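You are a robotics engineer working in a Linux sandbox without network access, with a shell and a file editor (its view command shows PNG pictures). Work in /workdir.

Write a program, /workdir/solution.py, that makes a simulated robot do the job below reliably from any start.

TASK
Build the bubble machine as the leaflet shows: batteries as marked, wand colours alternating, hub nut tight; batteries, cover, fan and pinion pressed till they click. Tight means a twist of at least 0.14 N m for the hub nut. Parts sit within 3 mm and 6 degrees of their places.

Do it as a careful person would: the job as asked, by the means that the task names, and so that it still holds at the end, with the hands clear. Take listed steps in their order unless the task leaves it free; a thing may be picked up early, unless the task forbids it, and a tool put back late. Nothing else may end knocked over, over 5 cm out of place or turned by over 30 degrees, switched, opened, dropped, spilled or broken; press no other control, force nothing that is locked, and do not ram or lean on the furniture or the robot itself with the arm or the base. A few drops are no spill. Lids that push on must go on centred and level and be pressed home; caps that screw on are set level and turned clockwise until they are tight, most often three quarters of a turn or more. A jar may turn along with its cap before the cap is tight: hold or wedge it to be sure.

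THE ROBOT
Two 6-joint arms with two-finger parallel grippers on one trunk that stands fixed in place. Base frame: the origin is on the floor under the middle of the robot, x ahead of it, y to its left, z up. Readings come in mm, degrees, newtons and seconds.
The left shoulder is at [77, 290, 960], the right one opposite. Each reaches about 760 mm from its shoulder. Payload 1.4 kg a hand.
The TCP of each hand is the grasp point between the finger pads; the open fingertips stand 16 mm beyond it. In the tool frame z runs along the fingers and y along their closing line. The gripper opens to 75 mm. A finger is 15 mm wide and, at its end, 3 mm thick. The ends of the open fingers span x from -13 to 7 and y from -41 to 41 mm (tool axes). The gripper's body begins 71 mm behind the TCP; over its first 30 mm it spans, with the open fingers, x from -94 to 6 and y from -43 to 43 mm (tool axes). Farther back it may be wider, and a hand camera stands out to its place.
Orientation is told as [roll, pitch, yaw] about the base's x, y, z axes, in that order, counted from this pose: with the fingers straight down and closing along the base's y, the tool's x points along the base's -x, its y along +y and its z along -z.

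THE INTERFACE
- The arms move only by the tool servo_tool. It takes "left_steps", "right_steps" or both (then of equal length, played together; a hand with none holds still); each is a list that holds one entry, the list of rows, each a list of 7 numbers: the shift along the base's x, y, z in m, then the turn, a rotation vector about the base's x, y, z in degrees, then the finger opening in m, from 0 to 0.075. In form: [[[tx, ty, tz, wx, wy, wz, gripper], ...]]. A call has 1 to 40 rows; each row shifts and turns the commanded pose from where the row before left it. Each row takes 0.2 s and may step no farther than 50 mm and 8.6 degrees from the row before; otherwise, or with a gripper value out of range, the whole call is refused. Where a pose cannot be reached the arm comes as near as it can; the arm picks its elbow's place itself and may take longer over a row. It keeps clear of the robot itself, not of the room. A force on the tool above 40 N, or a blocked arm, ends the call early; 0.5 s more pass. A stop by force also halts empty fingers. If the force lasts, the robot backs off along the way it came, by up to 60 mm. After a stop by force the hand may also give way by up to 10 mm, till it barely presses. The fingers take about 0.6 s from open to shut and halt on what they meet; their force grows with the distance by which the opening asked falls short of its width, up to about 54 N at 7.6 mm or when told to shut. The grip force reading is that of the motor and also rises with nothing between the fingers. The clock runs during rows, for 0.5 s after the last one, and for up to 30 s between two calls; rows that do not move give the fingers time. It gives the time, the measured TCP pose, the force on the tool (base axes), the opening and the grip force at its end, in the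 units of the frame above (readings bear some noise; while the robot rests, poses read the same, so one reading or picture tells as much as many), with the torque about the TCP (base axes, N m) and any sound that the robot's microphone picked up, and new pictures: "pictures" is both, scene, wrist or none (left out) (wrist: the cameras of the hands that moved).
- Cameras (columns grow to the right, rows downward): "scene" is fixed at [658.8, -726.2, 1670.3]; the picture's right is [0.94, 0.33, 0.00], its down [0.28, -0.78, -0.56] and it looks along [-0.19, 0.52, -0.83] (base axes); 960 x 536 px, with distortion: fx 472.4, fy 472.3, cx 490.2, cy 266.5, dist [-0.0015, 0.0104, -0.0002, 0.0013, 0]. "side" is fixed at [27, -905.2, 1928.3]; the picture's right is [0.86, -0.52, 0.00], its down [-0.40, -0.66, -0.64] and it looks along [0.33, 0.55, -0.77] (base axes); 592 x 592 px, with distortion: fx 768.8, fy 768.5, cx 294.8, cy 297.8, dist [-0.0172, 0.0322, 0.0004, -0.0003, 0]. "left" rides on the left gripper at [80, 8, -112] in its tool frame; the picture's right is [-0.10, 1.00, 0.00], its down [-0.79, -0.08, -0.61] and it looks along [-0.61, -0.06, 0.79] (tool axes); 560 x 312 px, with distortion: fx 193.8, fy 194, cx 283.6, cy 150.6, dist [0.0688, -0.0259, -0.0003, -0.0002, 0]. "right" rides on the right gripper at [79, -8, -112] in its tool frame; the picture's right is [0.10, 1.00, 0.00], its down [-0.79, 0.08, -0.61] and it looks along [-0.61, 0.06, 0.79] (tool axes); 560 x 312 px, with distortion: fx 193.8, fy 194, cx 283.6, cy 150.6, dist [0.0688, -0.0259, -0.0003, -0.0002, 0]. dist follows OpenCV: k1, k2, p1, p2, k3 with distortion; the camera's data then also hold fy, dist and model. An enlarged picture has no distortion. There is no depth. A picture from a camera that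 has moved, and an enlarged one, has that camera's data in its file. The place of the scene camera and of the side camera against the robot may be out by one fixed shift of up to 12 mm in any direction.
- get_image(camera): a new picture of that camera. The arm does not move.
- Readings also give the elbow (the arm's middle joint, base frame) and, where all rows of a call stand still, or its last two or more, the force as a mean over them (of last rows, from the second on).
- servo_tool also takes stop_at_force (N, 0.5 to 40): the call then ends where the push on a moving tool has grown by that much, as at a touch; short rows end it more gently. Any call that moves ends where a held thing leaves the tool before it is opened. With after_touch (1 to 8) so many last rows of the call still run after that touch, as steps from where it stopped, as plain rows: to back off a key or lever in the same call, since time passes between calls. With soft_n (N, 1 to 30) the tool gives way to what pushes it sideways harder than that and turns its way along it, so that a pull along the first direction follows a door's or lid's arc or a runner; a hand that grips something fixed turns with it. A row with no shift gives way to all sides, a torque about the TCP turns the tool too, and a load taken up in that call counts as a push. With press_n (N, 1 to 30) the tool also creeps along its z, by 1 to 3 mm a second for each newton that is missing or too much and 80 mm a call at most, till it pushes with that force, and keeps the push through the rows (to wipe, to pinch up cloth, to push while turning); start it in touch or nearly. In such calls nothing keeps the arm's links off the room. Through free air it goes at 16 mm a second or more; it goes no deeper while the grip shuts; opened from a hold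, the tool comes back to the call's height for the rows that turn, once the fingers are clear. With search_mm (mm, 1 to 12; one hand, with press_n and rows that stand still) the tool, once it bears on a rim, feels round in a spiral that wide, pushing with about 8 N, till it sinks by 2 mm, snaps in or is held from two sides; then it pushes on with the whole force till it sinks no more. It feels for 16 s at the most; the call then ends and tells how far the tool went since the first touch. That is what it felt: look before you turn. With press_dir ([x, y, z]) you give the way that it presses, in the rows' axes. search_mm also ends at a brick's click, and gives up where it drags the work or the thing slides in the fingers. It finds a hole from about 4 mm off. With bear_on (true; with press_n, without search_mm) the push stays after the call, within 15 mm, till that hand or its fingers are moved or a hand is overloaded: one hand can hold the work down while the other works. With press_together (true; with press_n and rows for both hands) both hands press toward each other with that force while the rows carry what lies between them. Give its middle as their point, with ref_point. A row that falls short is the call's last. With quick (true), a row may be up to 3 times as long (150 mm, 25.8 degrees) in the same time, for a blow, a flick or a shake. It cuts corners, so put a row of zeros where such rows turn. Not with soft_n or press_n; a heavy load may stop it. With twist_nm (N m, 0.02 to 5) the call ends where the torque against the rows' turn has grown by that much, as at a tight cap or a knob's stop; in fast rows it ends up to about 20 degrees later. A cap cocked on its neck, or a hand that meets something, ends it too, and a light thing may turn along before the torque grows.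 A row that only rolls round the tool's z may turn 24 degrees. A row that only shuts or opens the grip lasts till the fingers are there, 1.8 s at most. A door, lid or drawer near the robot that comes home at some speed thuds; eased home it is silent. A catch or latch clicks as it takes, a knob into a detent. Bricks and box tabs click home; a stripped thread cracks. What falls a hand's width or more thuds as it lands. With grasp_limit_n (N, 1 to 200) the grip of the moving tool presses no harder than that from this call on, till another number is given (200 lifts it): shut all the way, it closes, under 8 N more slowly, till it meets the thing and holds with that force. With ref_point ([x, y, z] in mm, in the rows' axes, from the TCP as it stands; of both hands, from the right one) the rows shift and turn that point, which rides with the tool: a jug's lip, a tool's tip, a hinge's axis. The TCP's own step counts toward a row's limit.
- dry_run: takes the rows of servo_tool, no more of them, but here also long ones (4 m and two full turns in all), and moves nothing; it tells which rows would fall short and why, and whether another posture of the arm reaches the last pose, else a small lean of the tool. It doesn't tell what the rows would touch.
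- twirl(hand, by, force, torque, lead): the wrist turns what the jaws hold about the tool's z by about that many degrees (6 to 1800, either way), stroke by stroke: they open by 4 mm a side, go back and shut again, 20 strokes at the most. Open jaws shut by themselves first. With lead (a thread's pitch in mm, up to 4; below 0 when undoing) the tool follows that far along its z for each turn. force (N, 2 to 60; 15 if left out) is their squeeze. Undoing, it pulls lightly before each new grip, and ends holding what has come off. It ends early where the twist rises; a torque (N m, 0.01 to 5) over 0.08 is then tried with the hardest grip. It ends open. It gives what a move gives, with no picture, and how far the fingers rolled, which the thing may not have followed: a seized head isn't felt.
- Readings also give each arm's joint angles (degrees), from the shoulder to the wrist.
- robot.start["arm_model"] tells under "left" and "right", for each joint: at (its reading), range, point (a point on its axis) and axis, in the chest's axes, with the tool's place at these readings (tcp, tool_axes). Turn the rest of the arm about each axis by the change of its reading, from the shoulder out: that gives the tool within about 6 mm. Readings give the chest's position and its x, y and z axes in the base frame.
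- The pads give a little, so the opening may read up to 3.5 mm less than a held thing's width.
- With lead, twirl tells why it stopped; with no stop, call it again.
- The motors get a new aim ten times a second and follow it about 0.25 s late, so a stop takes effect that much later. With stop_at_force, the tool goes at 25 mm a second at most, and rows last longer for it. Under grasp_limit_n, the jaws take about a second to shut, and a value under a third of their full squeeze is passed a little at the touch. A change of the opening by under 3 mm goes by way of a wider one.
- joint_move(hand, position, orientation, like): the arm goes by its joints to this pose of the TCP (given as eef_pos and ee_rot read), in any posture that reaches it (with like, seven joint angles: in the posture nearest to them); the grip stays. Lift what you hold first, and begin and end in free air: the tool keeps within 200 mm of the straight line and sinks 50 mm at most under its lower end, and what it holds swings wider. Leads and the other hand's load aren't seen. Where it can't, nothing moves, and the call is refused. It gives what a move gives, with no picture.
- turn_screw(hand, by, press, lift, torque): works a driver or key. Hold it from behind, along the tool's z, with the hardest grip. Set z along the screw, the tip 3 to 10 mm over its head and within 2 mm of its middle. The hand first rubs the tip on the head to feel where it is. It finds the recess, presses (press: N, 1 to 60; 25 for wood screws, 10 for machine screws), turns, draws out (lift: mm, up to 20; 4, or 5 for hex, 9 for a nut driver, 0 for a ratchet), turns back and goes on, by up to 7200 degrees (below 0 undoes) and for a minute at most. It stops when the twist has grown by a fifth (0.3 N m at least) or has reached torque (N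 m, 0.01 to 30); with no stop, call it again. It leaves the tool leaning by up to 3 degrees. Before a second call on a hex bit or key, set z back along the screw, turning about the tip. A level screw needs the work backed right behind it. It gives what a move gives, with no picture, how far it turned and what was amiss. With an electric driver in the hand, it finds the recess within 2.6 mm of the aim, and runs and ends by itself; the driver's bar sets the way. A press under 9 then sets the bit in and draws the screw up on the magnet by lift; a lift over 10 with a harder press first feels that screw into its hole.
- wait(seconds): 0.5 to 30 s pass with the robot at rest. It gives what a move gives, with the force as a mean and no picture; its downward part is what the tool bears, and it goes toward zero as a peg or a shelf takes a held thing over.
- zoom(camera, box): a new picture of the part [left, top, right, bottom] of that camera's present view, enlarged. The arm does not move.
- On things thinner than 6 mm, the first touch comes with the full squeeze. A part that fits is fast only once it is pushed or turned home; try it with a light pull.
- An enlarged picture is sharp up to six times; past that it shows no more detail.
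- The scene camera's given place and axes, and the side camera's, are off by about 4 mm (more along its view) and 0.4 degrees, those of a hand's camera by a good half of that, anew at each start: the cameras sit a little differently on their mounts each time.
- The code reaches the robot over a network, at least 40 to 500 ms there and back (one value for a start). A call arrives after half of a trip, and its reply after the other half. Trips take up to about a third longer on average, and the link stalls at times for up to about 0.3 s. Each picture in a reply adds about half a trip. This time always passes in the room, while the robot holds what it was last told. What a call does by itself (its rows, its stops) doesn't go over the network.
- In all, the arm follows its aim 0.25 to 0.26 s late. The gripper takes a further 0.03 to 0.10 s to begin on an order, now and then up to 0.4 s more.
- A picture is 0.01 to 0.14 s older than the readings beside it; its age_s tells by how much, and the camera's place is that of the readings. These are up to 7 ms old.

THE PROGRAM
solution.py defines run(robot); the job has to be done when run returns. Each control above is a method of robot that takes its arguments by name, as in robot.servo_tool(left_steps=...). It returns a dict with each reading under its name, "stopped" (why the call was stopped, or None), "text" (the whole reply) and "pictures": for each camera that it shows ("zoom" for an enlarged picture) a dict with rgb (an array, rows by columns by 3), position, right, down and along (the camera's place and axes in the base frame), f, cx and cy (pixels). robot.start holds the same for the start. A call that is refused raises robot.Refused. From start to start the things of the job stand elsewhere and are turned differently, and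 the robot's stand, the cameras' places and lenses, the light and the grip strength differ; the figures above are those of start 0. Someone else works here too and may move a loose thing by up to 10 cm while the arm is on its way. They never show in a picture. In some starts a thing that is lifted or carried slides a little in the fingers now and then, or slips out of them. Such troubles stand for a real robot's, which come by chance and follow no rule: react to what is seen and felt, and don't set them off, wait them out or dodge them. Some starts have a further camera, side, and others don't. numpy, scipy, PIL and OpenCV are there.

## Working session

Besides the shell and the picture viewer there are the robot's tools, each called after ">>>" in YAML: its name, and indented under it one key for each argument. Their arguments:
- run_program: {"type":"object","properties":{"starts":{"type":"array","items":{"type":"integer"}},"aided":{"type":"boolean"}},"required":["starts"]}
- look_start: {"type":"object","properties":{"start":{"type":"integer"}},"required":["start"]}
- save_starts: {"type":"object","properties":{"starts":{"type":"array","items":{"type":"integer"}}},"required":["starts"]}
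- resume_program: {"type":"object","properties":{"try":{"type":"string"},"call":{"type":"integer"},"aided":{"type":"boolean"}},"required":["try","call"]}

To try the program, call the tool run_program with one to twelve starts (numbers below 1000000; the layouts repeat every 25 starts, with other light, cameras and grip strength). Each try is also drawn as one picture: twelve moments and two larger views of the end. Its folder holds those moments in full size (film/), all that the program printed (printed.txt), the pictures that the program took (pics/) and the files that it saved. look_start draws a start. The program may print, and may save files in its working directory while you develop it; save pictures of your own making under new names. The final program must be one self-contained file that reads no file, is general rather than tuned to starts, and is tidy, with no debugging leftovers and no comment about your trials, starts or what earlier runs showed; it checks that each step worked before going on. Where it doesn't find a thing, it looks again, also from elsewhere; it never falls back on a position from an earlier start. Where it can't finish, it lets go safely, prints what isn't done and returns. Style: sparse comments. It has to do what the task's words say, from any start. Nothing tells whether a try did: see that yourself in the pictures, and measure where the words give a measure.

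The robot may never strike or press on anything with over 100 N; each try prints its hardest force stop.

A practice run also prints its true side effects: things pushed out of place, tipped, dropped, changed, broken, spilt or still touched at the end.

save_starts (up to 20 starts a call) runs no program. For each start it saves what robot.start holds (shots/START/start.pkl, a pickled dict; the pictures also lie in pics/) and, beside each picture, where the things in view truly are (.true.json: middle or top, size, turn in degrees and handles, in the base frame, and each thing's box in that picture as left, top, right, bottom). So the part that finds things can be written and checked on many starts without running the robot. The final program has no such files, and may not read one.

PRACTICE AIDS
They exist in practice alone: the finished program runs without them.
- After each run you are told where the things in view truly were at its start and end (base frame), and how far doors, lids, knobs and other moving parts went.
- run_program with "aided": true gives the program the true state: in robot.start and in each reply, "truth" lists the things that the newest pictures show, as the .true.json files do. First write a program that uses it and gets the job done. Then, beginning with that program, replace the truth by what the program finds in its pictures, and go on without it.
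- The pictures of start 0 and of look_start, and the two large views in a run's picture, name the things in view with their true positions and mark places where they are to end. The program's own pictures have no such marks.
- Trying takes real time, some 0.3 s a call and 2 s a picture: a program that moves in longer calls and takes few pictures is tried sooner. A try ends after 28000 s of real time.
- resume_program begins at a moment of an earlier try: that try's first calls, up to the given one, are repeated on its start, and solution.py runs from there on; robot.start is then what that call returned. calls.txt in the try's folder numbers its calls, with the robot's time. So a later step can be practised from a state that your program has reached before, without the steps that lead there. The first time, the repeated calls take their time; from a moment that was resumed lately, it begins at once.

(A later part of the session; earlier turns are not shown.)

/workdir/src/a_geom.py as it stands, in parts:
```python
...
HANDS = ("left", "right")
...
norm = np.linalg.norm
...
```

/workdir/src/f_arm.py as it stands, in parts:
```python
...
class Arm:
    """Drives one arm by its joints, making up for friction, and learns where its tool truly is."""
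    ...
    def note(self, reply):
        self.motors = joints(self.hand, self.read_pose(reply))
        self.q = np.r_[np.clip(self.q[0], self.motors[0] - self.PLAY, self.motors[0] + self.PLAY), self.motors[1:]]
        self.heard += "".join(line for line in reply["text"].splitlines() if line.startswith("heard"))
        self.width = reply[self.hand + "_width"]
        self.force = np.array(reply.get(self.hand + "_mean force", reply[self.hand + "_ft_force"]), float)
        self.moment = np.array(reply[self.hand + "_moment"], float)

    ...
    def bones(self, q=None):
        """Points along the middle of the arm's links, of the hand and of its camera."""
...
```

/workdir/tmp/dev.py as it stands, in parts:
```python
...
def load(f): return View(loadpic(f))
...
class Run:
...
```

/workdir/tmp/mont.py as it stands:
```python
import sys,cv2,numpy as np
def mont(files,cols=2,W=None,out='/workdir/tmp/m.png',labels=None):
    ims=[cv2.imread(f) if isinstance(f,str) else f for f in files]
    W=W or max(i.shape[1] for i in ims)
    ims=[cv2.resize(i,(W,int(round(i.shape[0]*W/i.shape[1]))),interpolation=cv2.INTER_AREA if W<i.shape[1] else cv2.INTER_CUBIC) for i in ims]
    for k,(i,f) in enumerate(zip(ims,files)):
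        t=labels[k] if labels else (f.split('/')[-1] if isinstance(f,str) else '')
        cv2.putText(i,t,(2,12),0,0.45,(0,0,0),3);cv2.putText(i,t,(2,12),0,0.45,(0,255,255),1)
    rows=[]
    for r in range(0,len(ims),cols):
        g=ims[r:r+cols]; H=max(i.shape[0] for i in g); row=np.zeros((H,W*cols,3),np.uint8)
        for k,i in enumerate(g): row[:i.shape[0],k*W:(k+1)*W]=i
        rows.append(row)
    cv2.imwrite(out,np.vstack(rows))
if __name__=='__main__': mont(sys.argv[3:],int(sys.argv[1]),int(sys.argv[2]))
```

```bash
cd /workdir/tmp; cat p1.py; cat lay.py | head -20; cat > v2.py <<'E'
from dev import *
R=Run('013_start11')
class Rob: start=pickle.load(open('/workdir/shots/11/start.pkl','rb'))
A=[Arm(Rob,h) for h in HANDS]
for n in (175,195,204):
    r=R.L['calls'][n-1][3]
    for a in A: a.note(r)
    B=[a.bones().reshape(-1,3) for a in A]
    D=norm(B[0][:,None]-B[1],axis=2); 
    print(n,D.min(),[ (r[h+'_eef_pos'],a.q.round()) for h,a in zip(HANDS,A)])
    print(D.reshape(6,5,6,5).min((1,3)).round()[1:,1:])
E
python v2.py
```

```text
from dev import *
lay=pickle.load(open('/workdir/tmp/lay.pkl','rb'))
class R: pass
for n in map(int,sys.argv[1:]):
    r=R(); r.start=pickle.load(open(f'/workdir/shots/{n}/start.pkl','rb'))
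    arms=[Arm(r,h) for h in HANDS]
    B,items=lay[n]
    base=Thing(BASE,B); loose=[Thing(KN[k],T) for k,T in items]
    area=cv2.convexHull(np.float32([t.middle[:2] for t in loose]))[:,0]
    done=[base]; out=[]; t0=time.time()
    for kind,seat in STEPS:
        c=[t for t in loose if t.kind is kind]
        if c:
            t=c[0]; loose.remove(t)
            m=plan(t,B@seat,arms,done+loose,area)
            d=min(norm((t.middle-SHOULDER[h])[:2]) for h in HANDS)
            if not m:
                a=Station(kind,t.T,arms,done+loose); b=Station(kind,B@seat,arms,done+loose,kind.entry+14,True)
                out.append(f'{kind.name}:NONE(d{d:.0f},take{bool(route(kind,[a,a],arms))},give{bool(route(kind,[b,b],arms))})')
            elif len(m)>1 or m[-1].cost>13: out.append(f"{kind.name}:{''.join(x.arm.hand[0] for x in m)}{m[-1].cost:.0f}")
        done.append(Thing(kind,B@seat))
    print(n,pos(B)[:2],f'{time.time()-t0:.0f}s',' '.join(out))
exec(open('tmp/dev.py').read())
LAY={}
for n in range(20):
    st=pickle.load(open(f'shots/{n}/start.pkl','rb'));tr=[Thing(KN[k],T) for k,T in truth(n)];Bs=[];ex=[];V=[]
    for cam in ('scene','side'):
        v=View(st['pictures'][cam]);F=Fit([v],[t.body for t in tr],v.T,[8,8,10,.4,.4,.4]).search(12,widths=(4,3,2,1.5));v.T=inv(F.change())@v.T;V.append(v)
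    xs=np.array([pos(t.T) for t in tr]);best=None
    for dx in (-50,0,50):
      for v in V:
        B=shift(xs[:,0].min()+170+dx,-120,758);F=Fit([v]+[u for u in V if u is not v],[(BASE.shape,B)],B,[100,100,0,0,0,0]).search(60,widths=(3,2,1.5))
        if best is None or F.score>best.score: best=F
    base=Thing(BASE,best.placed()[0][1])
    for v in V: ex+=spot(v,[COVER,FAN,PINION,NUT],tr+[base])
    ex=[max([t for t in ex if t.kind is k],key=lambda t:t.score,default=None) for k in (COVER,FAN,PINION,NUT)]
    print(n,pos(base.T)[:2].round(),'%.2f'%best.score,[(t.kind.name,*pos(t.T)[:2].round().tolist(),round(float(t.score),2)) for t in ex if t])
    LAY[n]=(base.T,[(t.kind.name,t.T) for t in tr+ex if t])
pickle.dump(LAY,open('tmp/lay.pkl','wb'))
175 157.6755022542477 [([474.2, 12.1, 959.8], array([-33.,  51.,  36.,  79., -19., -57.])), ([493.4, -172.9, 835.8], array([ 16.,  45.,  73.,  54.,  -9., -45.]))]
[[257. 257. 297. 316. 366.]
 [220. 220. 242. 256. 307.]
 [220. 220. 242. 255. 307.]
 [166. 165. 166. 180. 232.]
 [166. 165. 158. 160. 219.]]
195 150.91228206011127 [([275.8, -76.7, 969.1], array([-62.,  25.,  76.,  58.,  12.,  29.])), ([461.9, -194.5, 853.7], array([16., 39., 80., 62., 11., 74.]))]
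[[210. 293. 327. 357. 357.]
 [176. 252. 273. 295. 295.]
 [176. 252. 273. 295. 295.]
 [151. 199. 206. 219. 219.]
 [151. 199. 206. 211. 211.]]
204 148.84046238426703 [([275.8, -77.1, 969.4], array([-62.,  25.,  76.,  58.,  12.,  29.])), ([460.6, -196.6, 835.1], array([16., 39., 85., 56., 12., 75.]))]
[[213. 297. 336. 368. 368.]
 [177. 252. 280. 304. 304.]
 [177. 252. 280. 304. 304.]
 [149. 196. 209. 227. 227.]
 [149. 196. 209. 214. 214.]]
```

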